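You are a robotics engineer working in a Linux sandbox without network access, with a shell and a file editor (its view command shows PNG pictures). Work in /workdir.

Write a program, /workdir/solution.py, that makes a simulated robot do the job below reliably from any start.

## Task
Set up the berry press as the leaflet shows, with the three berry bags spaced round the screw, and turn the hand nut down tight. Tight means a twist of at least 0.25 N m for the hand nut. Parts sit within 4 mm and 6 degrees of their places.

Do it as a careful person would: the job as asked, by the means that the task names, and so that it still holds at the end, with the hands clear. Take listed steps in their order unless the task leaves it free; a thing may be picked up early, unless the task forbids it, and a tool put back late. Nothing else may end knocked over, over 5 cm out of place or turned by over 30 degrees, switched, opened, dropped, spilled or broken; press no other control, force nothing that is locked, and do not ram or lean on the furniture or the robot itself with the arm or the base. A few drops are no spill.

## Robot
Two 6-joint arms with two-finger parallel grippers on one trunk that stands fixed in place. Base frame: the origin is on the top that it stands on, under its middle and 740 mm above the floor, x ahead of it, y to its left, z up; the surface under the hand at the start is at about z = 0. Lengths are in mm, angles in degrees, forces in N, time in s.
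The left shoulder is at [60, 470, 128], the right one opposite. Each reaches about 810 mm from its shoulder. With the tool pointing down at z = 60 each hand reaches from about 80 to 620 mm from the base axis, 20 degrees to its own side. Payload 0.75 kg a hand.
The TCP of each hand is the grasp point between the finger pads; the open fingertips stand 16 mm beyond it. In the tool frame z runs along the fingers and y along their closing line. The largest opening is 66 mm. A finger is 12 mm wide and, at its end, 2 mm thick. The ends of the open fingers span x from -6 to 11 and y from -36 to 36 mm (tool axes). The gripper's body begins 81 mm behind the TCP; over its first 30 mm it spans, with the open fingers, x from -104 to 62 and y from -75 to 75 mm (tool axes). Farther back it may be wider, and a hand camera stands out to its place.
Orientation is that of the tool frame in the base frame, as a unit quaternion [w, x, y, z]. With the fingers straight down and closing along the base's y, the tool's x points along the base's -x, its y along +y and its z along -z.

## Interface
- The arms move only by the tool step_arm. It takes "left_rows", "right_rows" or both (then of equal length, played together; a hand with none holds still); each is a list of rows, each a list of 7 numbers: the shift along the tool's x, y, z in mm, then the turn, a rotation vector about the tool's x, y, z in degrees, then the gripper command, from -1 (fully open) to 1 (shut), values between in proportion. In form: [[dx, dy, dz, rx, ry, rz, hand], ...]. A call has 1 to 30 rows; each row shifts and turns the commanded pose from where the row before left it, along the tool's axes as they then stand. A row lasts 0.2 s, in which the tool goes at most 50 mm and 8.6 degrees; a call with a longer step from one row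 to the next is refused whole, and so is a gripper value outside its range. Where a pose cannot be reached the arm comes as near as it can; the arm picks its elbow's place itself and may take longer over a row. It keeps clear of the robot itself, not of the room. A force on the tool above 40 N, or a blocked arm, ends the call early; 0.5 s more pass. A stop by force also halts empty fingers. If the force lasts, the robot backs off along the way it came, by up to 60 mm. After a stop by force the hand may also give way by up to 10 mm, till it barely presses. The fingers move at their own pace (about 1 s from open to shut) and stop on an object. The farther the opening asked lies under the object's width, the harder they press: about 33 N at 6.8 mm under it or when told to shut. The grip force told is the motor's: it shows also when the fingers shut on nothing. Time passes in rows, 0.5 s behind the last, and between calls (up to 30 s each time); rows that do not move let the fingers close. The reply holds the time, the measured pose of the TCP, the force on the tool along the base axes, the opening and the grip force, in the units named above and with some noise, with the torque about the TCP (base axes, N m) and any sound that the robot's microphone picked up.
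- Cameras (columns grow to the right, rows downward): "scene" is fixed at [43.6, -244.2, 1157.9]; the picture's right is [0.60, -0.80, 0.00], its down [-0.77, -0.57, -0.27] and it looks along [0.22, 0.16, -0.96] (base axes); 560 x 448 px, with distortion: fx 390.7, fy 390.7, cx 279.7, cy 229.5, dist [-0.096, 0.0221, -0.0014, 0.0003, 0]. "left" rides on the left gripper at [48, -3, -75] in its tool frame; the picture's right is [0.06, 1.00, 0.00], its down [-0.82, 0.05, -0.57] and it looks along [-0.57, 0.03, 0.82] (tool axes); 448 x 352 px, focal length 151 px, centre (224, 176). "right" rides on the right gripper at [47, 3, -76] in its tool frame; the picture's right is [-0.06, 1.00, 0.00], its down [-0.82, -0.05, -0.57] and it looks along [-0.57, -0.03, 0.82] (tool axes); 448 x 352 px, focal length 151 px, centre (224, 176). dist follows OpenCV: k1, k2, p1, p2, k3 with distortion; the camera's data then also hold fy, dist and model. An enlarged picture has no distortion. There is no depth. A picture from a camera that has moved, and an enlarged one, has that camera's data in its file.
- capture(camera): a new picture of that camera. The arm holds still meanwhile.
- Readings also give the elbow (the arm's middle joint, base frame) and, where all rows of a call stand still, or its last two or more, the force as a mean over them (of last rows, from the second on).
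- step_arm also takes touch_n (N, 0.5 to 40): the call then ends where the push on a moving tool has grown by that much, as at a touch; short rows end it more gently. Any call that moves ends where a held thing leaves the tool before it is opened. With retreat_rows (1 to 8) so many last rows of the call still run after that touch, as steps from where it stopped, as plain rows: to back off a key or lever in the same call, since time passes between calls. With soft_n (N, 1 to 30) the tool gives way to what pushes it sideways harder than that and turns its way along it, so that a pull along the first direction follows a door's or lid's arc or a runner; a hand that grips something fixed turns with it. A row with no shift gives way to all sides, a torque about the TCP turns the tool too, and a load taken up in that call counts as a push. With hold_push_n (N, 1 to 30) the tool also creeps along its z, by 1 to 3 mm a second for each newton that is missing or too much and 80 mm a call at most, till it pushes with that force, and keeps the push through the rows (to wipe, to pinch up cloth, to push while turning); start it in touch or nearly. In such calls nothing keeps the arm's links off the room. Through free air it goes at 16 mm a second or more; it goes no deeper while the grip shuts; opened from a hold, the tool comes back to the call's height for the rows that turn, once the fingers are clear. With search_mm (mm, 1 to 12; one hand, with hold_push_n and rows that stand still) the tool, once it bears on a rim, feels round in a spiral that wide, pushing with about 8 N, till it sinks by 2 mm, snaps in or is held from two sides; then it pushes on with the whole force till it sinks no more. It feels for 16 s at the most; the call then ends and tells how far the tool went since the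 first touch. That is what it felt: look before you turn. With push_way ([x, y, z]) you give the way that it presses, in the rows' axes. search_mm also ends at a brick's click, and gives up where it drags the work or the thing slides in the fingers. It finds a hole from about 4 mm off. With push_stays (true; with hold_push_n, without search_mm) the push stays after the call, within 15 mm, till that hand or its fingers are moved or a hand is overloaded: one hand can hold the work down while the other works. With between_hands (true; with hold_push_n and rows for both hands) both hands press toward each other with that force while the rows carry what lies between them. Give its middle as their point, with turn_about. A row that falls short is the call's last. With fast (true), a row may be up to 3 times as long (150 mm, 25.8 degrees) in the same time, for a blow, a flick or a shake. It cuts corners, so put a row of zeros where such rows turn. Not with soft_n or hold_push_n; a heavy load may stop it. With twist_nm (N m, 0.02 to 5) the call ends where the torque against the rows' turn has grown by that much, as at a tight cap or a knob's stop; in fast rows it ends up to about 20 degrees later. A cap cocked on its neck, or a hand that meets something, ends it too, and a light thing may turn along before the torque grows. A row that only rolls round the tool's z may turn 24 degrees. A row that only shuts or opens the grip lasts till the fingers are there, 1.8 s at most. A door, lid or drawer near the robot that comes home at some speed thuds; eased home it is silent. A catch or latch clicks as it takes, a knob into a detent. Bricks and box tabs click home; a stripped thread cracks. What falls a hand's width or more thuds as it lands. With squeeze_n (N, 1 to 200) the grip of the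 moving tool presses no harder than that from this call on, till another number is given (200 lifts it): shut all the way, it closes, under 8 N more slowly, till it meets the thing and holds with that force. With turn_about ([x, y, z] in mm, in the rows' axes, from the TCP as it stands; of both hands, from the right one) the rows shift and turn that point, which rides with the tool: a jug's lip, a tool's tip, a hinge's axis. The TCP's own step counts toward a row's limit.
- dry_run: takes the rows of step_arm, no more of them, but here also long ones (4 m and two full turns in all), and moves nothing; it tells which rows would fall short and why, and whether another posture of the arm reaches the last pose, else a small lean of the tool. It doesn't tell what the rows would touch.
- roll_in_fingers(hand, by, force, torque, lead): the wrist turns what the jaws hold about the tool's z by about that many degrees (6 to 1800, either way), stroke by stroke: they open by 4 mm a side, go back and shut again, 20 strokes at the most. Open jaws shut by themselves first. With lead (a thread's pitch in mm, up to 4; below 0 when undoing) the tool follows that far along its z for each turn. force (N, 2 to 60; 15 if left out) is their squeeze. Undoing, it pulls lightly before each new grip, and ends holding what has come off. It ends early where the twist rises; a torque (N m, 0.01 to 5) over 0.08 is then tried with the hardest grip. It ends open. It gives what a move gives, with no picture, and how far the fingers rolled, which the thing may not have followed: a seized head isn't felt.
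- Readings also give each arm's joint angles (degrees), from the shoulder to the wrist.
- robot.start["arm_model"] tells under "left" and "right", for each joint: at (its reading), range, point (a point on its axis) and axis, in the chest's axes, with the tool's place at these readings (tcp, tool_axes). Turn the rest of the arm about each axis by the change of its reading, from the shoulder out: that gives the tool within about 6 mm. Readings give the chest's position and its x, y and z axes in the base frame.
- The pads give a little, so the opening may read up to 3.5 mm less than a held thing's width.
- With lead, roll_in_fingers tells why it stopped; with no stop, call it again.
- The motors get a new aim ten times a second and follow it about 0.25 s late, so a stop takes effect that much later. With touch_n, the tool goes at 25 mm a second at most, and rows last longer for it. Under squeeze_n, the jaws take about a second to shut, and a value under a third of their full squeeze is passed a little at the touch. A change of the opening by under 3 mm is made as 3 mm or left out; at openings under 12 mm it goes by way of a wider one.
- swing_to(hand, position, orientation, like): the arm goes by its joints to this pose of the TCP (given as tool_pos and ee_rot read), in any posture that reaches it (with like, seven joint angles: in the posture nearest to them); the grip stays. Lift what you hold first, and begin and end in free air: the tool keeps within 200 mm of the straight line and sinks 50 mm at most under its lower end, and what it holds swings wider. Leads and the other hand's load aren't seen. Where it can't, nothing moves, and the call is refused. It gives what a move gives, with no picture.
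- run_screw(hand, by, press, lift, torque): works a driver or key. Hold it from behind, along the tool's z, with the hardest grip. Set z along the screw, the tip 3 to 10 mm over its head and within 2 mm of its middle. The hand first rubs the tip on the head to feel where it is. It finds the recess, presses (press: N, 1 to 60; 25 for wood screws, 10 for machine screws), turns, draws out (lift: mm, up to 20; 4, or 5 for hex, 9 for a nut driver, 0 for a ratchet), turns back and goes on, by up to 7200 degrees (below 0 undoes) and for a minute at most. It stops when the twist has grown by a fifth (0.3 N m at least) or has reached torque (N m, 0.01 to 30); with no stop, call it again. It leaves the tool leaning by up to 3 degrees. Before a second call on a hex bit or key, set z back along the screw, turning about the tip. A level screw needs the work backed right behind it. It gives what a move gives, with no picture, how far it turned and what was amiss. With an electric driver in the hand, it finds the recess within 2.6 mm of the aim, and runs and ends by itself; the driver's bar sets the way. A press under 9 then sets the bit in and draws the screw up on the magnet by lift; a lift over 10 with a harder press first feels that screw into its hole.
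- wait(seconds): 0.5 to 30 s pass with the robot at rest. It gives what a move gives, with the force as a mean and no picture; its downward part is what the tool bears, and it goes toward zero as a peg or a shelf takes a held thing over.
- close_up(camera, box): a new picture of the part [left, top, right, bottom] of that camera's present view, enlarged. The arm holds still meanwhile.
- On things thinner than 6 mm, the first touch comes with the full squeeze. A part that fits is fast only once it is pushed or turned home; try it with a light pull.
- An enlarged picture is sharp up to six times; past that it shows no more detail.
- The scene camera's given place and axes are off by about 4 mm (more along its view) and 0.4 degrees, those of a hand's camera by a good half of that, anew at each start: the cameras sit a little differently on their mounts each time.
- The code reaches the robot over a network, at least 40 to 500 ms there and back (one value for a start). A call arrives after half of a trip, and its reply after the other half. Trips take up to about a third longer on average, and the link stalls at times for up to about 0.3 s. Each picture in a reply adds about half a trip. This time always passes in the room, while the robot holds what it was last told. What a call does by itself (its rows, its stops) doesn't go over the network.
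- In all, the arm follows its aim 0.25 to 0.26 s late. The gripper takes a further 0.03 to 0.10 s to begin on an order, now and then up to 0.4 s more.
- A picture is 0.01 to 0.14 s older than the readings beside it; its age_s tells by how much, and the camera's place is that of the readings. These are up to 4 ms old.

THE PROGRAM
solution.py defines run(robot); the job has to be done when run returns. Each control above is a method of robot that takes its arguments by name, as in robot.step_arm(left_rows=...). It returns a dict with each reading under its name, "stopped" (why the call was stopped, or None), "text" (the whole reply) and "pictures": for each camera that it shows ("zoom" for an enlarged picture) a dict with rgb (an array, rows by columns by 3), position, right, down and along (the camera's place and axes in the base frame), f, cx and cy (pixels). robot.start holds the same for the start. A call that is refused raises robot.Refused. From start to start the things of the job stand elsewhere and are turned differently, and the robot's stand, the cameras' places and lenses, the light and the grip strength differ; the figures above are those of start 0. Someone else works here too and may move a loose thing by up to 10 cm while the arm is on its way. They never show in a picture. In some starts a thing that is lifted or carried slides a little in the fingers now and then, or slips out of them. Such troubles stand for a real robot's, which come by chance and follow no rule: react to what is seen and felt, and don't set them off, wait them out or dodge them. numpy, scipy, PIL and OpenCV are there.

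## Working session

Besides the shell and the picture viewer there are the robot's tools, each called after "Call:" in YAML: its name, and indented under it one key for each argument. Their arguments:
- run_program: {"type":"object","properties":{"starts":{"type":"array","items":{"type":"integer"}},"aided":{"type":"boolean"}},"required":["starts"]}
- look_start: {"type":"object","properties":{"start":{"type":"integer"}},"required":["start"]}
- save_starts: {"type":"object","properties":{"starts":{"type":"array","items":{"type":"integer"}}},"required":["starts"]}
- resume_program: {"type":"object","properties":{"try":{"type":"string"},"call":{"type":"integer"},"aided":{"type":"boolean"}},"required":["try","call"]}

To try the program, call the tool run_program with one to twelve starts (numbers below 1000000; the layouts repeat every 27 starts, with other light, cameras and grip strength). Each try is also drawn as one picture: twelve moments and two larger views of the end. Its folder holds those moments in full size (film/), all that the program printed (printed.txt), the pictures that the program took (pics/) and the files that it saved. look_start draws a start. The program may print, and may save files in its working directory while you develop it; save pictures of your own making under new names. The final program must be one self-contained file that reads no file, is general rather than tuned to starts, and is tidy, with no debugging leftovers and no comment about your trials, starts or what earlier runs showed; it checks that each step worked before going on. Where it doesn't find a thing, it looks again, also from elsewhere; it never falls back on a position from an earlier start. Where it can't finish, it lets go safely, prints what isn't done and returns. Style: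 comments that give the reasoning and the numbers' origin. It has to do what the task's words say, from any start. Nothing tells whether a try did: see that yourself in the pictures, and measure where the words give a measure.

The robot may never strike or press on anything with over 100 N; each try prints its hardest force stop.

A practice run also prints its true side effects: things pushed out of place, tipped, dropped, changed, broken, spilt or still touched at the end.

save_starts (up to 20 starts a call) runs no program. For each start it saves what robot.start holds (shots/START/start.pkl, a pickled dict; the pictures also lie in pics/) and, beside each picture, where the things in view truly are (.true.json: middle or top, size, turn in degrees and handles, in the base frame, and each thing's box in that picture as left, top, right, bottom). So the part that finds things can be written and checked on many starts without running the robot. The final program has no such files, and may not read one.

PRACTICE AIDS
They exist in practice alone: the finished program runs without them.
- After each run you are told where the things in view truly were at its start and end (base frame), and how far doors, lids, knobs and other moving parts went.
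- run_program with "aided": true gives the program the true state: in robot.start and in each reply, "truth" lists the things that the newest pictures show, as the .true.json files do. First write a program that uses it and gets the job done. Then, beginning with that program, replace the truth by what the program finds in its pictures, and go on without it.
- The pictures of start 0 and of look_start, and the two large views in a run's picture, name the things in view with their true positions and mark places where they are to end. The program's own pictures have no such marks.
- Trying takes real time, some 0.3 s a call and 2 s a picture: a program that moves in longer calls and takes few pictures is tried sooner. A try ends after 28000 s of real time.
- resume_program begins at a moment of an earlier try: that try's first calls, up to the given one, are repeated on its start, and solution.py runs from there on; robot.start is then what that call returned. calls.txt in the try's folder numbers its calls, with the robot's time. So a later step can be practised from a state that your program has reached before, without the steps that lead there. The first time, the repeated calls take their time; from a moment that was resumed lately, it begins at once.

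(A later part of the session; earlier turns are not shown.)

```bash
cd /workdir; cat src/h_plan.py
```

```text
# ---------------------------------------------------------------- grips and places

PAD = np.array([3, 0, 9.0])     # the middle of the fingertips' faces, in the tool frame
HOVER = 55                      # so far above a grip the fingertips clear the part, and the camera sees it


class Grip:
    """A way to hold a part: the tool's pose in the part's frame. With no tilt the fingers point down
    the part's z; with a tilt they lean toward `azimuth`, and above 0 the camera is then underneath."""

    def __init__(self, point, azimuth, tilt, width, cost=0.0, room=2.0):
        self.pose = at(*point) @ rz(azimuth) @ ry(180 - tilt) @ at(*-PAD)
        self.width, self.cost, self.room = width, cost + abs(tilt) / 10 + (tilt < 0), room
        self.opening, self.release = min(width + 17, OPEN), min(width + 10, OPEN)
        self.name = (np.round(point).tolist(), azimuth, tilt)  #DBG


STEEP, FLAT = (0, 10, 20, 30, -10, -20, -30), (45, 60, 75, 90, -45, -60, -75, -90)
GRIPS = {
    # Tilted, so that the screw comes up through the hub beside the gripper's body.
    'plate': [Grip((0, 0, 13.5), 0, tilt, 25, abs(tilt - 42) / 8) for tilt in (35, 42, 50, 57)],
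    'bag': [Grip((0, 0, 31), 0, tilt, 43) for tilt in STEEP + (45, -45)] + [Grip((0, 0, 26), 0, tilt, 43) for tilt in (60, 90)],
    # By the wide faces, high enough to keep the inner finger above the bags. One that lies flat
    # shows only its narrow faces, and the fingertips must stay off the table.
    'stave': [Grip((0, 0, 79), 90, tilt, 14) for tilt in STEEP + FLAT]
             + [Grip((-4.5 * np.sign(tilt), 0, 72), 0, tilt, 33, 1) for tilt in FLAT],
    # By the wall, where the inner finger comes between two tenons.
    'hoop': [Grip(carry(rz(angle), [74.1, 0, 11.5]), angle + side, tilt, 4.2, room=-0.5)
             for angle in (-72, -36, 36, 72) for side in (-90, 90) for tilt in (0, 10, 20, -10, -20)],
    'ram': [Grip((0, 0, 46), 0, tilt, 38) for tilt in STEEP + (40, 50)],
    'nut': [Grip((0, 0, 16), 0, tilt, 56.8) for tilt in (0, 7, 14, 21, 28, 40)]}
# The turns about its z that leave a part the same.
TWINS = {'plate': turns(360, 15), 'bag': turns(360, 15), 'stave': turns(360, 180), 'hoop': turns(360, 180),
         'ram': turns(360, 15), 'nut': turns(360, 90)}


class Seat:
    """Where a part is to go: its pose, how far it slides in after the first touch, and the points
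    (in its own axes) that it passes on the way there. From the last of them the camera looks."""

    def __init__(self, kind, pose, depth=0.0, ways=((0, 0, 30),), in_press=True):
        self.kind, self.pose, self.depth, self.in_press = kind, pose, depth, in_press
        self.ways = [at(*pose[:3, :3] @ way) for way in ways]
        self.twins = turns(360, 15) if kind == 'nut' or not in_press else TWINS[kind]


def seats(kind, pan):
    """The places that the leaflet shows. Bags and staves come in from outside, so the arm need not reach
    over their neighbours. A bag's middle is 35.5 mm out: 1 mm off the plate's hub, 3 mm off the staves."""
    def over_screw(z):
        return [Seat(kind, pan @ at(z=z), SCREW_TOP - z, [(0, 0, SCREW_TOP - z + 22)])]

    if kind == 'bag':
        return [Seat(kind, pan @ rz(120 * k) @ at(35.5, 0, PAN_TOP + PLATE_TOP), 0, [(25, 0, 60), (4, 0, 22)]) for k in range(3)]
    if kind == 'stave':
        return [Seat(kind, pan @ rz(36 * k) @ at(SOCKET_RADIUS, 0, SOCKET_FLOOR), PAN_TOP - SOCKET_FLOOR, [(28, 0, 55), (0, 0, 32)])
                for k in range(10)]
    if kind == 'hoop':
        return [Seat(kind, pan @ at(z=SOCKET_FLOOR + STAVE_SHOULDER) @ rz(90), STAVE_TOP - STAVE_SHOULDER, [(0, 0, 70), (0, 0, 34)])]
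    return over_screw({'plate': PAN_TOP, 'ram': PAN_TOP + PLATE_TOP + BAG_TOP, 'nut': SCREW_TOP}[kind])


def space_among(arm, things, but=None, gap=OPEN, load=()):
    return Space(arm, solids_of(thing for thing in things if thing is not but) + walls(things), gap, load)


def strain(space, tools, least):
    """What it costs to pass these tool poses: infinite if one is out of reach or nearly touches
    something, and more the tighter it gets or the nearer the arm comes to being stretched."""
    postures = []
    for tool in tools:
        postures.append(inverse(space.shoulder, tool))
        if not allowed(postures[-1]) or abs(postures[-1] - postures[0]).max() > 60:
            return np.inf
    room = 12.0
    for q in postures:
        room = space.clearance(q, room)
        if room < least:
            return np.inf
    postures = np.array(postures)
    margin = np.minimum(postures - LOWEST, HIGHEST - postures).min(0)
    return ((12 - room) / 4) ** 2 + (((20 - margin).clip(min=0) / 12) ** 2).sum() + abs(postures[:, 5]).max() / 300


class Move:
    """One arm takes a thing, with one grip, to a seat. `start` and `end` are the thing's poses."""

    def __init__(self, cost, arm, thing, grip, start, seat, end):
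        self.cost, self.arm, self.thing, self.grip = cost, arm, thing, grip
        self.start, self.seat, self.end = start, seat, end
        self.passing = False        # whether the thing is to go on from that seat


class Planner:
    """Finds the easiest moves while nothing on the table changes."""

    def __init__(self, arms, things):
        self.arms, self.things, self.memory = arms, things, {}

    def _easiest(self, arm, grip, where, but, gap, poses, shifts):
        if (arm, grip, where) not in self.memory:
            if (arm, but, gap) not in self.memory:
                self.memory[arm, but, gap] = space_among(arm, self.things, but, gap)
            costs = [strain(self.memory[arm, but, gap], [shift @ pose @ grip.pose for shift in shifts], grip.room) for pose in poses]
            self.memory[arm, grip, where] = min(costs), poses[np.argmin(costs)]
        return self.memory[arm, grip, where]

    def taking(self, arm, grip, thing, but=None):
        return self._easiest(arm, grip, thing, but or thing, grip.opening, [thing.pose @ twin for twin in TWINS[thing.kind]],
                             [at(z=z) for z in (HOVER, 0, 18, 36)])

    def putting(self, arm, grip, seat, but):
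        top = max(seat.ways[-1][2, 3], HOVER)
        return self._easiest(arm, grip, seat, None if seat.in_press else but, grip.release, [seat.pose @ twin for twin in seat.twins],
                             seat.ways + [at(z=z) for z in np.linspace(0, top, 4)])

    def direct(self, things, seats, but=None):
        """The easiest move of one of the things to one of the seats, or None."""
        best = None
        for grip in sorted(GRIPS[seats[0].kind], key=lambda grip: grip.cost):
            for arm, thing in itertools.product(self.arms, things):
                if best and grip.cost > best.cost:
                    return best
                first, start = self.taking(arm, grip, thing, but)
                for seat in seats if first < np.inf else ():
                    second, end = self.putting(arm, grip, seat, but or thing)
                    if grip.cost + first + second < (best.cost if best else np.inf):
                        best = Move(grip.cost + first + second, arm, thing, grip, start, seat, end)
        return best

    def spots(self, thing):
        """Free places on the table, the roomiest in the arms' common reach first."""
        grid = np.mgrid[130:500:30, -420:421:30, 20:21].reshape(3, -1).T
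        solids = solids_of(other for other in self.things if other is not thing) + POST + BASES
        room = np.min([solid.distance(grid) for solid in solids], 0) - norm(np.vstack([s.corners[:, :2] for s in thing.shape.solids]), axis=1).max()
        reach = np.max([norm(grid[:, :2] - arm.shoulder[:2, 3], axis=1) for arm in self.arms], 0)
        order = np.argsort(reach.clip(min=480) - 2 * room.clip(max=60))
        return [Seat(thing.kind, at(*grid[k, :2]), in_press=False) for k in order if room[k] > 18]

    def relay(self, things, seats, stops):
        """The first of two moves, by way of one of the stops, for the other arm or another grip to go on from."""
        best = None
        for stop in stops:
            first = self.direct(things, [stop])
            second = first and self.direct([Thing(stop.kind, first.end)], seats, first.thing)
            if second and (not best or first.cost + second.cost < best.cost):
                best, first.cost, first.passing = first, first.cost + second.cost, True
        return best

    def choose(self, things, passing, seats):
        """The next move for a step. Fallen staves go first, as they need much room beside their
        socket; then the hardest seat is served, while its neighbours are still empty."""
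        things = [thing for thing in things if possible(Thing(thing.kind, at(z=8) @ thing.pose), set(self.things) - {thing})]
        fallen = [thing for thing in things if lean(thing.pose) > 5]
        moves = [self.direct(things, [seat]) for seat in seats]
        hard, easy = ([seat for seat, move in zip(seats, moves) if (move is None) == none] for none in (True, False))
        move = hard and self.direct(passing, hard)
        move = move or (fallen and self.direct(fallen, seats))
        if not move and hard and easy and seats[0].kind == 'stave':
            move = self.relay(things, hard, easy)
        if not move and hard and things:
            move = self.relay(things, hard, self.spots(things[0])[:12])
        return move or max((move for move in moves if move), key=lambda move: move.cost, default=None)
```

```bash
cd /workdir; cat src/i_job.py; cat dev/trailer.py
```

```text
# ---------------------------------------------------------------- the job

STEPS = {'plate': 1, 'bag': 3, 'stave': 10, 'hoop': 1, 'ram': 1, 'nut': 1}      # in the leaflet's order
SQUEEZE = {'bag': 4}        # N; berries bruise from about 7 N on


class Job:
    def __init__(self, robot):
        self.robot, self.arms = robot, [Arm(robot, side) for side in ('left', 'right')]
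        self.pan, self.fitted, self.loose, self.seats = None, [], [], {}
        self.working = None     # the one arm that isn't parked
        self.held = None        # the thing in its hand, and `self.hold` its pose in the tool frame

    @property
    def things(self):
        return [self.pan] + self.fitted + self.loose

    def use(self, arm):
        """One arm works at a time; the other is folded up over its base."""
        if self.working not in (None, arm):
            solids = solids_of(self.things) + walls(self.things) if self.loose else UNSURVEYED
            self.working.follow(Space(self.working, solids, self.working.gap).route(self.working.q, PARKED))
        self.working = arm

    def prepare(self):
        for arm in self.arms:
            arm.synchronise()
            arm.follow([PARKED])
        calibration = Calibration(self.arms)
        for arm in self.arms:
            self.use(arm)
            calibrate(calibration, arm)
        self.pan = Thing('pan', calibration.spout())
        log('rms', np.sqrt((calibration.misses() ** 2).mean(0)), calibration.values, to_step(self.pan.pose))  #DBG
        self.survey()

    def survey(self):
        """Finds all that is not yet in the press. What is missing is sought again from other places."""
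        wanted = {kind: count - sum(thing.kind == kind for thing in self.fitted) for kind, count in STEPS.items()}
        wanted.update(rack=1, leaflet=1)
        views, visited, self.loose = [], [], []
        for shift in (0, None, 11, None, None):
            if shift is not None:
                for arm in sorted(self.arms, key=lambda arm: arm is not self.working):
                    self.use(arm)
                    views += tour(arm, shift)
            found, doubts = identify(views, [self.pan] + self.fitted, wanted)
            log('survey', len(found), 'of', sum(wanted.values()), np.round(doubts).tolist())  #DBG
            fresh = 0
            for place in doubts:
                if fresh < 5 and all(norm(place - seen) > 45 for seen in visited):
                    self.use(min(self.arms, key=lambda arm: norm(place - arm.shoulder[:3, 3])))
                    views += closer_looks(self.working, place)
                    visited.append(place)
                    fresh += 1
            if not fresh and len(found) == sum(wanted.values()):
                break
        self.loose = found
        for view in views: keep('survey', view)  #DBG
        log('things', *['%s %s' % (thing.kind, thing.middle.round()) for thing in found])  #DBG

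    # ------------------------------------------------------------ moving one part

    def others(self, thing):
        return solids_of(other for other in self.things if other is not thing)

    def travel(self, tool):
        """Takes the working arm, and what it holds, round all else to a pose."""
        arm, load = self.working, ()
        if self.held:
            load = carry(self.hold, np.vstack([self.held.shape.edges[::4, :3], *(solid.corners[::3] for solid in self.held.shape.solids)]))
        space = space_among(arm, self.things, self.held, max(arm.gap, arm.opening), load)
        arm.follow(space.route(arm.q, inverse(arm.shoulder, tool)), 0.8 if self.held else 1.0)

    def rise(self, least, most):
        """Lifts the tool straight up, as far between these heights as the arm's reach allows."""
        arm = self.working
        space = space_among(arm, self.things, self.held, arm.gap)
        need, height = min(8, space.clearance(arm.q) - 1), least
        while height < most and space.free(inverse(arm.shoulder, at(z=height + 10) @ arm.pose), need):
            height += 10
        arm.line(at(z=height) @ arm.pose, pace=0.45)

    def take(self, move):
        arm, thing, grip = move.arm, move.thing, move.grip
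        self.use(arm)
        arm.opening = grip.opening
        thing.put(move.start)
        self.travel(at(z=HOVER) @ thing.pose @ grip.pose)
        view = arm.look(thing.middle, thing.shape.radius + 14)
        sureness, pose = locate(thing, view, self.others(thing))
        log('  located %.2f' % sureness, to_step(inv(thing.pose) @ pose)); keep('locate', view, thing.kind, pose)  #DBG
        if sureness < 0.5:
            raise Trouble(f'the {thing.kind} is not where it was')
        thing.put(pose)
        tool = pose @ grip.pose
        arm.line(at(z=HOVER - 10) @ tool, at(z=12) @ tool, pace=0.45)
        arm.come_down(tool, PAD, 2.0)
        arm.set_opening(0, SQUEEZE.get(thing.kind, 200))
        log('  gap', arm.gap, arm.reply[arm.side + '_finger_force'], arm.miss(tool, PAD))  #DBG
        if not grip.width - 5 < arm.gap < grip.width + 3:
            raise Trouble(f'the fingers shut to {arm.gap:.0f} mm on the {thing.kind}')
        self.held, self.hold = thing, inv(grip.pose)
        self.rise(HOVER - 10, 125)

    def look_at_load(self):
        """The part may sit askew in the fingers or have slid in them. The jaws fix only its place
        along their closing line, so shifts in the plane between them and swings about that line are tried."""
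        arm, thing = self.working, self.held
        view = arm.look(carry(arm.pose @ self.hold, thing.shape.middle), thing.shape.radius + 10)
        pad, spread = view.tool @ at(*PAD), [3, 0.7, 3, 3 if thing.kind == 'hoop' else 1, 4, 1]
        best = match(thing.kind, view.tool @ self.hold, [view], spread, (), pad)
        log('  in hand %.2f' % best[0], to_step(inv(pad) @ best[1] @ inv(self.hold) @ at(*PAD))); keep('hand', view, thing.kind, best[1])  #DBG
        if best[0] < 0.4:
            raise Trouble(f'the {thing.kind} has slipped in the fingers')
        self.hold = inv(view.tool) @ best[1]

    def look_at_pan(self, point):
        """How the pan is shifted against what the readings say, seen from here."""
        arm = self.working
        self.held.put(arm.pose @ self.hold)
        view = arm.look(point, 75)
        pose, share, count = fit(SHAPES['pan'], self.pan.pose, [view], [2, 2, 2, 0.3, 0.3, 0.3], (3, 2, 1, 0.8), self.others(self.pan), at(*point))
        shift = pose @ inv(self.pan.pose)
        log('  pan %.2f %d' % (share, count), to_step(at(*-point) @ shift @ at(*point))); keep('pan', view, 'pan', pose)  #DBG
        return shift if share > 0.5 and count > 40 else np.eye(4)

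    def put(self, move):
        arm, thing, seat, end = move.arm, move.thing, move.seat, move.end
        self.travel(seat.ways[0] @ end @ inv(self.hold))
        if len(seat.ways) > 1:
            arm.line(*(way @ end @ inv(self.hold) for way in seat.ways[1:]), pace=0.4)
        self.look_at_load()
        if seat.in_press:
            end = self.look_at_pan(carry(end, [0, 0, min(seat.depth, 20)])) @ end
        tool, foot = end @ inv(self.hold), self.hold[:3, 3]
        for attempt in range(6):
            shift = arm.come_down(at(z=seat.depth + 5) @ tool, foot, 1.0)
            if seat.depth < 9:
                break
            arm.line(shift @ at(z=seat.depth - 8) @ tool, pace=0.15)
            log('  entry', arm.miss(at(z=seat.depth) @ tool, foot), arm.reply[arm.side + '_wrist_force'])  #DBG
            if arm.miss(at(z=seat.depth) @ tool, foot)[2] < -4:
                break
            arm.line(at(z=seat.depth + 14) @ tool, pace=0.25)
            self.look_at_load()
            tool, foot = end @ inv(self.hold), self.hold[:3, 3]
        else:
            raise Trouble(f'the {thing.kind} does not go in')
        arm.line(shift @ at(z=-2) @ tool, pace=0.2)
        log('  seated', arm.miss(tool, foot), arm.reply[arm.side + '_wrist_force'])  #DBG
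        arm.set_opening(move.grip.release)
        self.held = None
        thing.put(end)
        arm.line(at(z=HOVER) @ arm.pose, pace=0.4)
        view = arm.look(thing.middle, thing.shape.radius + 14)
        sureness, pose = locate(thing, view, self.others(thing), 8)
        log('  placed %.2f' % sureness, to_step(inv(end) @ pose)); keep('placed', view, thing.kind, pose)  #DBG

    def fit_parts(self, kind):
        if kind not in self.seats:
            self.seats[kind] = seats(kind, self.pan.pose)
        while True:
            taken = [thing.seat for thing in self.fitted]
            free = [seat for seat in self.seats[kind] if seat not in taken]
            if not free:
                return
            move = Planner(self.arms, self.things).choose([thing for thing in self.loose if thing.kind == kind],
                                                          [thing for thing in self.fitted if thing.passing], free)
            if not move:
                raise Trouble(f'no arm can bring a {kind} to its place')
            thing = move.thing
            log('MOVE', kind, thing.middle.round(), move.arm.side, move.grip.name, self.seats[kind].index(move.seat) if move.seat.in_press else move.end[:3, 3], '%.1f' % move.cost, move.passing)  #DBG
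            self.take(move)
            if thing in self.fitted:
                self.fitted.remove(thing)
                self.loose.append(thing)
            self.put(move)
            thing.seat, thing.passing = move.seat, move.passing
            if move.seat.in_press:
                self.loose.remove(thing)
                self.fitted.append(thing)
            checkpoint('%02d' % len(self.fitted), self)  #DBG


# ---- development only
import pickle, time, os, sys
np.set_printoptions(precision=2, suppress=True, linewidth=200)
_ROBOT = [None]; _KEPT = []; _T0 = time.time()
class _Counting:
    def __init__(s, robot, calls=0): s._r = robot; s.calls = calls; s.t = 0; s.truth = robot.start.get('truth'); s.start = robot.start; s.Refused = robot.Refused
    def __getattr__(s, name):
        if name.startswith('_'): raise AttributeError(name)
        f = getattr(s._r, name)
        def g(**kw):
            r = f(**kw); s.calls += 1; s.t = r.get('time_s', s.t)
            if r.get('truth'): s.truth = r['truth']
            for k in r:
                if 'sound' in k or 'hear' in k or 'micro' in k: log('SOUND', k, r[k])
            return r
        return g
def log(*a):
    r = _ROBOT[0]; print('[%d %.0f %.0f]' % ((r.calls, r.t, time.time() - _T0) if r else (0, 0, 0)), *a, flush=True, file=open('log.txt', 'a') if r else sys.stdout)
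def view_data(v):
    return dict(jpg=cv2.imencode('.png', v.rgb)[1], **{k: x for k, x in v.__dict__.items() if k not in ('rgb', 'fingers')})
def data_view(d):
    v = View.__new__(View); v.__dict__.update(d); v.rgb = cv2.imdecode(d['jpg'], 1); del v.jpg
    v.fingers = [s.moved(v.tool) for s in finger_solids(v.gap)] if 'tool' in d else []
    return v
def keep(tag, view, *extra):
    if _ROBOT[0] is None: return
    with open('kept.pkl', 'ab') as f: pickle.dump((tag, _ROBOT[0].calls, view_data(view) if isinstance(view, View) else view, extra), f)
def kept(run):
    out = []
    with open(run + '/kept.pkl', 'rb') as f:
        while True:
            try: t, c, v, e = pickle.load(f)
            except EOFError: return out
            out.append((t, c, data_view(v) if isinstance(v, dict) and 'jpg' in v else v, e))
def overlay(view, items, sc=1, others=()):
    im = cv2.resize(view.rgb, None, fx=sc, fy=sc, interpolation=cv2.INTER_CUBIC)
    for shape, pose in items:
        for p in view.outline(shape, pose, others)[1]:
            cv2.circle(im, tuple(int(x) for x in np.round((p + 0.5) * sc * 16 - 8)), 12 if sc < 2 else 16, (0, 255, 0), -1, cv2.LINE_AA, 4)
    return im
def sheet(ims, cols, name='/workdir/m1.png'):
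    h = max(i.shape[0] for i in ims); w = max(i.shape[1] for i in ims); M = np.zeros((h * ((len(ims) + cols - 1) // cols), w * cols, 3), np.uint8)
    for k, i in enumerate(ims): M[k // cols * h:k // cols * h + i.shape[0], k % cols * w:k % cols * w + i.shape[1]] = i
    cv2.imwrite(name, M[..., ::-1])
def label(im, text):
    im = np.ascontiguousarray(im); cv2.putText(im, text, (3, 13), 0, 0.45, (0, 0, 0), 3); cv2.putText(im, text, (3, 13), 0, 0.45, (255, 255, 0), 1); return im
class _P(pickle.Pickler):
    def persistent_id(s, o): return 'robot' if isinstance(o, _Counting) else None
class _U(pickle.Unpickler):
    def persistent_load(s, i): return _ROBOT[0]
    def find_class(s, m, n): return globals()[n] if n in globals() and (m in ('<run_path>', 'lib', '__main__')) else super().find_class(m, n)
def checkpoint(name, state):
    r = _ROBOT[0]
    if r is None: return
    import types; m = sys.modules[__name__] = types.ModuleType(__name__); m.__dict__.update(globals())
    with open('ck_%s.pkl' % name, 'wb') as f: _P(f).dump((r.calls, r.t, r.truth, state))
    log('CHECKPOINT', name, r.calls)
def restore(path, robot=None):
    if robot is not None: _ROBOT[0] = _Counting(robot)
    with open(path, 'rb') as f: calls, t, truth, state = _U(f).load()
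    if robot is not None: _ROBOT[0].calls, _ROBOT[0].t, _ROBOT[0].truth = calls, t, truth
    return state
```

```bash
cd /workdir; cat src/c_vision.py src/f_calib.py
```

```text
# ---------------------------------------------------------------- seeing

def camera_pose(picture):
    pose = at(*picture['position'])
    left, _, right = np.linalg.svd(np.c_[picture['right'], picture['down'], picture['along']])
    pose[:3, :3] = left @ right
    return pose


def zoom_box(picture, pixel, half_width):
    """The box of the picture's own proportions round a pixel, within the sharp sixfold zoom."""
    size = np.array(picture['rgb'].shape[1::-1])
    half = np.clip(half_width / size[0], 1 / 12, 1 / 2) * size
    pixel = np.clip(pixel, half, size - half)
    return [int(round(value)) for value in (*(pixel - half), *(pixel + half))]


def edge_field(image, width):
    """Edge directions as (cos, sin) of twice their normal's angle, so that either contrast counts
    alike and an edge of a few grey levels nearly as much as a strong one. It is spread by `width`
    pixels, and what is the same all round (the wood's grain) is taken off."""
    gx, gy = (cv2.Sobel(image, -1, *order) / 8 for order in ((1, 0), (0, 1)))
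    field = np.dstack([(gx * gx - gy * gy).sum(2), 2 * (gx * gy).sum(2)])
    field /= (gx * gx + gy * gy).sum(2)[..., None] + 3.0 ** 2
    return cv2.GaussianBlur(field, (0, 0), width) - cv2.blur(field, (int(width * 12) | 1,) * 2)


class View:
    """An undistorted picture, its camera's pose, and the fingers that stand in it."""

    def __init__(self, picture, pose, fingers=()):
        self.rgb, self.f, self.pose, self.fingers = picture['rgb'], picture['f'], pose, fingers
        self.centre = np.array([picture['cx'], picture['cy']]) - 0.5    # in array indices
        self.size = np.array(self.rgb.shape[1::-1])

    def smooth(self):
        return cv2.GaussianBlur(self.rgb.astype(np.float32), (0, 0), 0.8)

    def local(self, points):
        return (points - self.pose[:3, 3]) @ self.pose[:3, :3]

    def project(self, points):
        local = self.local(points)
        return local[..., :2] / local[..., 2:].clip(min=1) * self.f + self.centre

    def ray(self, pixel):
        return self.pose[:3, :3] @ np.r_[(pixel - self.centre) / self.f, 1]

    def shows(self, points, own=(), others=()):
        """Which points are in the picture and not hidden. A part's own solids are shrunk, so that
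        its surface counts as seen; others are swollen, so that their edges aren't taken for its."""
        pixels, eye = self.project(points), self.pose[:3, 3]
        seen = (pixels > 3).all(1) & (pixels < self.size - 4).all(1) & (self.local(points)[:, 2] > 15)
        for solids, swell in ((self.fingers, 1.5), (own, -0.5), (others, 0.8)):
            for solid in solids if seen.any() else ():
                rays, middle = unit(points[seen] - eye), solid.middle - eye
                if len(rays) and middle @ middle - (rays @ middle).max() ** 2 < (solid.radius + 2) ** 2:
                    seen[seen] = ~solid.hides(points[seen], eye, swell)
        return seen

    def outline(self, shape, pose, others=()):
        """A part's visible edge points, their pixels, and the edges' normals in the picture."""
        edges = shape.outline(carry(inv(pose), self.pose[:3, 3]))
        points, along = carry(pose, edges[:, :3]), edges[:, 3:] @ pose[:3, :3].T
        seen = self.shows(points, [solid.moved(pose) for solid in shape.solids], others)
        seen &= norm(np.cross(along, unit(points - self.pose[:3, 3])), axis=1) > 0.25   # not end on
        pixels = self.project(points[seen])
        along = unit(self.project(points[seen] + 0.01 * along[seen]) - pixels)
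        return points[seen], pixels, along[:, ::-1] * [1, -1]


def nearest_edges(image, pixels, normals, reach):
    """How far along each normal the likeliest edge lies, and its step in grey levels per pixel."""
    steps = np.arange(-np.ceil(reach) - 1, np.ceil(reach) + 1.1, 0.5)
    sideways = (normals[:, ::-1] * [1, -1])[:, None, None] * np.arange(-2, 3)[:, None]
    grid = (pixels[:, None, None] + normals[:, None, None] * steps[:, None, None] + sideways).astype(np.float32)
    profile = cv2.remap(image, grid.reshape(len(pixels), -1, 2), None, cv2.INTER_CUBIC, borderMode=cv2.BORDER_REPLICATE)
    profile = profile.reshape(len(pixels), len(steps), 5, 3).mean(2)
    slope = norm(profile[:, 2:] - profile[:, :-2], axis=2)
    before, here, after, steps = slope[:, :-2], slope[:, 1:-1], slope[:, 2:], steps[2:-2]
    merit = (here >= after) * (here > before) * np.sqrt(here) * np.exp(-(steps / reach) ** 2)
    best = np.arange(len(pixels)), merit.argmax(1)
    fraction = (before - after)[best] / np.minimum((before - 2 * here + after)[best], -1e-9)
    return steps[best[1]] + 0.25 * fraction.clip(-1, 1), here[best] * (merit[best] > 0)


FAINT = 2.4     # grey levels per pixel: about what the table's grain and the cameras' noise give


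def fit(shape, pose, views, spread, reaches=(4, 2.5, 1.5, 1), others=(), frame=None):
    """Moves a part till its edges lie on those in the pictures.

    `spread` tells how far it may be off in each of the six freedoms, along the axes of `frame`
    (the base's axes at the part, if left out); `reaches` how many mm to search in each round.
    Returns the pose, the share of visible edge points that were met, and their number."""
    frame = at(*pose[:3, 3]) if frame is None else frame
    rest, step, stiffness = inv(frame) @ pose, np.zeros(6), 1 / np.array(spread, float) ** 2
    views = [(view, view.smooth()) for view in views if len(view.outline(shape, pose, others)[0]) > 5]
    met = np.zeros(0)
    for reach in reaches:
        marks = []
        for view, image in views:
            points, pixels, normals = view.outline(shape, pose, others)
            if len(points):
                scale = view.f / np.median(view.local(points)[:, 2])       # pixels per mm
                span = max(reach * scale, 2.0)
                offset, slope = nearest_edges(image, pixels, normals, span)
                marks.append((view, carry(inv(pose), points), pixels + normals * offset[:, None], normals,
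                              slope / (slope + 3 * FAINT) * (slope > FAINT), span, scale))
        for _ in range(4):
            matrix, vector, met = np.diag(stiffness), step * stiffness, np.zeros(0)
            for view, points, targets, normals, trust, span, scale in marks:
                points = carry(pose, points)
                local = view.local(points)
                miss = ((view.project(points) - targets) * normals).sum(1)
                pull = np.c_[normals, -(normals * local[:, :2]).sum(1) / local[:, 2]] * view.f / local[:, 2:]
                pull = pull @ view.pose[:3, :3].T @ frame[:3, :3]
                slopes = np.c_[pull, np.cross(carry(inv(frame), points) - step[:3], pull) * DEG]
                weight = trust / (1 + (3.5 * miss / span) ** 2) ** 2
                matrix = matrix + slopes.T @ (slopes * weight[:, None])
                vector = vector + slopes.T @ (weight * miss)
                met = np.r_[met, (abs(miss) < max(1.0, 0.5 * scale)) & (trust > 0)]
            step = step - np.linalg.solve(matrix, vector)
            pose = frame @ from_step(step) @ rest
    return pose, met.sum() / (len(met) + 5), len(met)


def slide(shape, poses, view, reach, others=()):
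    """Swings each of several guesses about the camera, by up to `reach` mm, to where its outline
    matches the picture best. Returns them with the best match first."""
    eye, found = view.pose[:3, 3], []
    span = int(reach * view.f / max(view.local(poses[0][:3, 3])[2], 60)) + 1
    field = np.pad(edge_field(view.smooth(), max(1.5, span / 40)), ((span, span), (span, span), (0, 0)))
    for pose in poses:
        _, pixels, normals = view.outline(shape, pose, others)
        if len(pixels):
            match = np.zeros((2 * span + 1,) * 2, np.float32)
            for (u, v), (a, b) in zip(pixels.round().astype(int), normals):
                match += field[v:v + 2 * span + 1, u:u + 2 * span + 1] @ np.float32([a * a - b * b, 2 * a * b])
            shift = np.array(np.unravel_index(match.argmax(), match.shape))[::-1] - span
            swing = np.cross(unit(view.ray(pixels.mean(0))), unit(view.ray(pixels.mean(0) + shift))) / DEG
            found.append((match.max() / (len(pixels) + 10), at(*eye) @ from_step(np.r_[0, 0, 0, swing]) @ at(*-eye) @ pose))
    return [pose for _, pose in sorted(found, key=lambda pair: -pair[0])]


def redness(rgb):
    """Near 1 on the red enamel, near 0 on wood: wood has green well above blue and near its red."""
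    red, green, blue = np.moveaxis(rgb.astype(np.float32) + 4, -1, 0)
    return np.clip((np.log(red / green) - 1.0 * np.log(green / blue).clip(min=0) - 0.3) / 0.3, 0, 1)


def pinkness(rgb):
    """Near 1 on the bags: they have far more red than green, but about as much blue."""
    red, green, blue = np.moveaxis(np.log(rgb + 4.0), -1, 0)
    return (np.clip((0.2 - green + blue) / 0.15, 0, 1) * np.clip((red - green - 0.12) / 0.1, 0, 1)
            * np.clip((0.95 - red + blue) / 0.2, 0, 1))


def greyness(rgb):
    """Near 1 on bright steel and paper, under a warm or a cold light."""
    red, green, blue = np.moveaxis(np.log(rgb + 4.0), -1, 0)
    return (np.clip((0.6 - abs(red - blue)) / 0.2, 0, 1) * np.clip((0.25 - red + green) / 0.1, 0, 1)
            * np.clip((green - 4.1) / 0.3, 0, 1))


def match(kind, guess, views, spread, others, frame):
    """Fits a part from a guess that is within a few mm. Returns how sure that is, and the pose."""
    shape = SHAPES[kind]
    pose, share, count = fit(shape, guess, views, spread, (5, 3, 2, 1.2, 0.8), others, frame)
    if kind == 'bag':       # too lumpy for its outline to be met closely
        points, colours = carry(pose, np.vstack([ring(17, z, 12) for z in (10, 25, 40)])), np.zeros((0, 3))
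        for view in views:
            u, v = view.project(points[view.shows(points, others=others)]).round().astype(int).T
            colours = np.vstack([colours, view.rgb[v, u]])
        share = pinkness(colours).sum() / (len(colours) + 2)
    return share * min(1, count / 20), pose


def locate(thing, view, others, reach=14):
    """Where a thing at rest is, if within `reach` of where it was taken to be, and how sure that is."""
    eye, spread = view.pose[:3, 3], [4, 4, 2.5] + ([0.4, 0.4, 5] if lean(thing.pose) < 5 else [3, 3, 5])
    guesses = [thing.pose]
    for swung in slide(thing.shape, guesses, view, reach, others):
        ray = carry(swung, thing.shape.middle) - eye
        guesses.append(at(*eye + ray * (thing.middle[2] - eye[2]) / ray[2] - thing.middle) @ thing.pose)
    return max((match(thing.kind, guess, [view], spread, others, at(*carry(guess, thing.shape.middle))) for guess in guesses),
               key=lambda pair: pair[0])


# ---------------------------------------------------------------- calibration

# Until the table has been surveyed, the arms stay above the screw and before the leaflet.
UNSURVEYED = [Solid(box((-100, 130), (-700, 700), (0, 112))), Solid(box((130, 800), (-700, 700), (0, 175))),
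              Solid(box((560, 800), (-400, 620), (0, 290)))] + walls()
PLATFORM = at(z=PAN_TOP)


# Shoulder, elbow and wrist angles from which a hand's camera overlooks the table from about 400 mm
# up: near its own base, farther out, and farther out with the camera turned to look back.
OVERLOOKS = {'near': (-20, 86, 0, 117, 0), 'far': (-14, 88, 0, 88, 0), 'back': (12, 56, 0, 110, 160)}


def overlook(side, kind, inward):
    """Such a posture, swung by `inward` degrees from straight ahead toward the other arm."""
    return np.r_[inward if side == 'right' else -inward, OVERLOOKS[kind]].astype(float)


def sighting(arm, point, distance, azimuth, tilt, roll, off_axis):
    """The tool pose that has a point in view `off_axis` degrees from the fingers' direction. Up to
    25 degrees the view is free; beyond that it is the wedge between the fingers."""
    ahead = arm.mount[:3, 3] + distance * np.array([-np.sin(off_axis * DEG), 0, np.cos(off_axis * DEG)])
    return at(*point) @ rz(azimuth) @ ry(180 - tilt) @ rz(roll) @ at(*-ahead)


class Calibration:
    """The readings are off by degrees, but nearly all of that is a fixed offset in each joint, in the
    camera's mount and in the arm's base. The pan's sockets make a good target: each picture of them tells where
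    the camera truly is, and from many the offsets and the pan's own place follow together."""

    def __init__(self, arms):
        self.arms, self.sightings, self.pan = list(arms), [], None
        self.red_spouts = np.zeros((2, 10))
        joints, mount, shoulder = [0.5, 1, 1, 3, 3, 3], [2.5] * 3 + [0.3] * 3, [4, 4, 1.5, 0.4, 0.4]
        self.spread = np.r_[(joints + mount + shoulder) * len(self.arms), 200, 200, 90]
        self.values = np.zeros(len(self.spread))

    def add(self, arm, view, pan_pose):
        if self.pan is None:
            self.pan = self.first = at(*pan_pose[:2, 3]) @ rz(bearing(pan_pose[:, 0]))
        pan_pose = pan_pose @ rz(36 * round(wrap(bearing(self.pan[:, 0]) - bearing(pan_pose[:, 0])) / 36))
        self.sightings.append((arm, view.reading, inv(view.pose) @ pan_pose @ PLATFORM))
        red = redness(view.smooth())
        for k in range(10):
            points = carry(pan_pose @ rz(36 * k), box((110, 118), (-6, 0, 6), (35,)))
            u, v = view.project(points[view.shows(points)]).round().astype(int).T
            self.red_spouts[:, k] += red[v, u].sum(), len(u)
        self.solve()

    def spout(self):
        """The pan's pose with x along the spout: the one place beside the rim that is red from all sides."""
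        return self.pan @ rz(36 * np.argmax(self.red_spouts[0] / (self.red_spouts[1] + 6)))

    def _adopt(self, values):
        for arm, own in zip(self.arms, values[:-3].reshape(len(self.arms), -1)):
            arm.offset, arm.mount = own[:6], arm.told_mount @ from_step(own[6:12])
            arm.shoulder = SHOULDER[arm.side] @ from_step(np.r_[own[12:], 0])
        self.pan = self.first @ at(*values[-3:-1]) @ rz(values[-1])

    def misses(self):
        back = inv(self.pan @ PLATFORM)
        return np.array([to_step(back @ forward(arm.shoulder, reading + arm.offset) @ arm.mount @ seen)
                         for arm, reading, seen in self.sightings])

    def solve(self):
        def residuals(values):
            self._adopt(values)
            misses = (self.misses() / [0.4, 0.4, 0.7, 0.2, 0.2, 0.15]).ravel()     # what a good fit leaves
            return np.r_[misses / (1 + (misses / 3) ** 2) ** 0.25, values / self.spread]
        self.values = least_squares(residuals, self.values, x_scale=self.spread.clip(max=10), max_nfev=25, ftol=1e-4).x
        self._adopt(self.values)


def match_pan(view, guess, reach, yaws=(0,), depths=(0,)):
    """The pan's pose in one picture and the share of its edge points met. It is tried from several
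    yaws and distances and, as the sockets alone tell little about a tilt, from several tilts."""
    away = unit(guess[:3, 3] - view.pose[:3, 3])
    guesses = [at(*away * depth) @ guess @ rz(yaw) for yaw in yaws for depth in depths]
    best = guess, 0.0
    for _ in range(3):
        for pose in slide(SHAPES['pan'], guesses, view, reach)[:3]:
            for reaches in ((5, 3, 3), (2, 1.5, 1, 1)):
                pose, share, count = fit(SHAPES['pan'], pose, [view], [15] * 3 + [4] * 3, reaches)
            if count > 120 and share > best[1]:
                best = pose, share
            if best[1] > 0.85:
                return best
        tilts = itertools.product(np.arange(-7.5, 8, 2.5), repeat=2)
        guesses, reach = [best[0] @ PLATFORM @ rx(a) @ ry(b) @ inv(PLATFORM) for a, b in tilts], 12
    return best


def sighting_postures(arm, middle, count):
    """Random postures clear of the table in which the camera looks steeply down on a place."""
    space, found = Space(arm, UNSURVEYED), []
    towards = bearing(middle - arm.shoulder[:3, 3])
    choices = np.random.default_rng(1).uniform([210, -90, -15, -165], [360, 90, 60, 165], (count, 4))
    for distance, azimuth, tilt, roll in choices:
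        pose = sighting(arm, [*middle[:2], 60], distance, towards + azimuth, tilt, roll, 22)
        q, steepness = inverse(arm.shoulder, pose), unit(carry(pose, arm.mount[:3, 3]) - middle)[2]
        if steepness > 0.75 and q[4] > 25 and space.free(q, 35):
            found.append((steepness, q))
    return found


def find_pan(arm):
    """The largest red patch on the table is the pan. Its sockets give the yaw but for tenths of a turn."""
    for kind, inward in (('far', 57), ('far', 42), ('back', 70)):
        arm.follow(Space(arm, UNSURVEYED).route(arm.q, overlook(arm.side, kind, inward)))
        wide = arm.look_box([0, 0, *arm.wide['rgb'].shape[1::-1]])
        table = np.mgrid[100:560:4, -320:320:4, 30:31].reshape(3, 115, 160).transpose(1, 2, 0)
        red = cv2.remap(redness(wide.smooth()), np.float32(wide.project(table)), None, cv2.INTER_LINEAR)
        red = cv2.GaussianBlur(red, (0, 0), 15)
        middle = table[np.unravel_index(red.argmax(), red.shape)]
        postures = sighting_postures(arm, middle, 300) if red.max() > 0.3 else []
        if not postures:
            continue
        above = max(postures, key=lambda pair: pair[0] - abs(pair[1] - arm.q).max() / 600)[1]
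        arm.follow(Space(arm, UNSURVEYED).route(arm.q, above))
        view = arm.look(middle, 165)
        pose, share = match_pan(view, at(*middle[:2]), 65, range(0, 36, 6), (0, -14, 14, -28, 28))
        log('first', arm.side, middle, red.max(), above, 'share %.2f' % share, to_step(pose)); keep('first', view, pose)  #DBG
        if share > 0.7:
            return view, pose
    raise Trouble('the pan was not found')


def calibration_postures(arm, pan, count):
    """Postures that show the pan and differ as much as they can in every joint."""
    found = np.array([q for _, q in sighting_postures(arm, pan[:3, 3], 1500)])
    chosen = [arm.q]
    for _ in range(count):
        apart = norm((found[:, None] - chosen) / (found.std(0) + 5), axis=2).min(1)
        chosen.append(found[apart.argmax()])
    return sorted(chosen[1:], key=lambda q: q[5] * np.sign(-arm.q[5]))


def calibrate(calibration, arm):
    calibration.add(arm, *find_pan(arm))
    good = 0
    for q in calibration_postures(arm, calibration.pan, 10):
        try:
            path = Space(arm, UNSURVEYED).route(arm.q, q)
        except Trouble:
            continue
        arm.follow(path)
        view = arm.look(carry(calibration.pan, [0, 0, 60]), 125 if good > 1 else 145)
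        pose, share = match_pan(view, calibration.pan, 12) if good > 2 else match_pan(view, calibration.pan, 45, (0, -4, 4), (0, -12, 12))
        log('cal', arm.side, q, 'share %.2f' % share, to_step(inv(calibration.pan) @ pose)); keep('cal', view, pose)  #DBG
        if share > 0.7:
            calibration.add(arm, view, pose)
            good += 1
    if good < 5:
        raise Trouble(f'the {arm.side} camera saw the pan too seldom to calibrate its arm')
```

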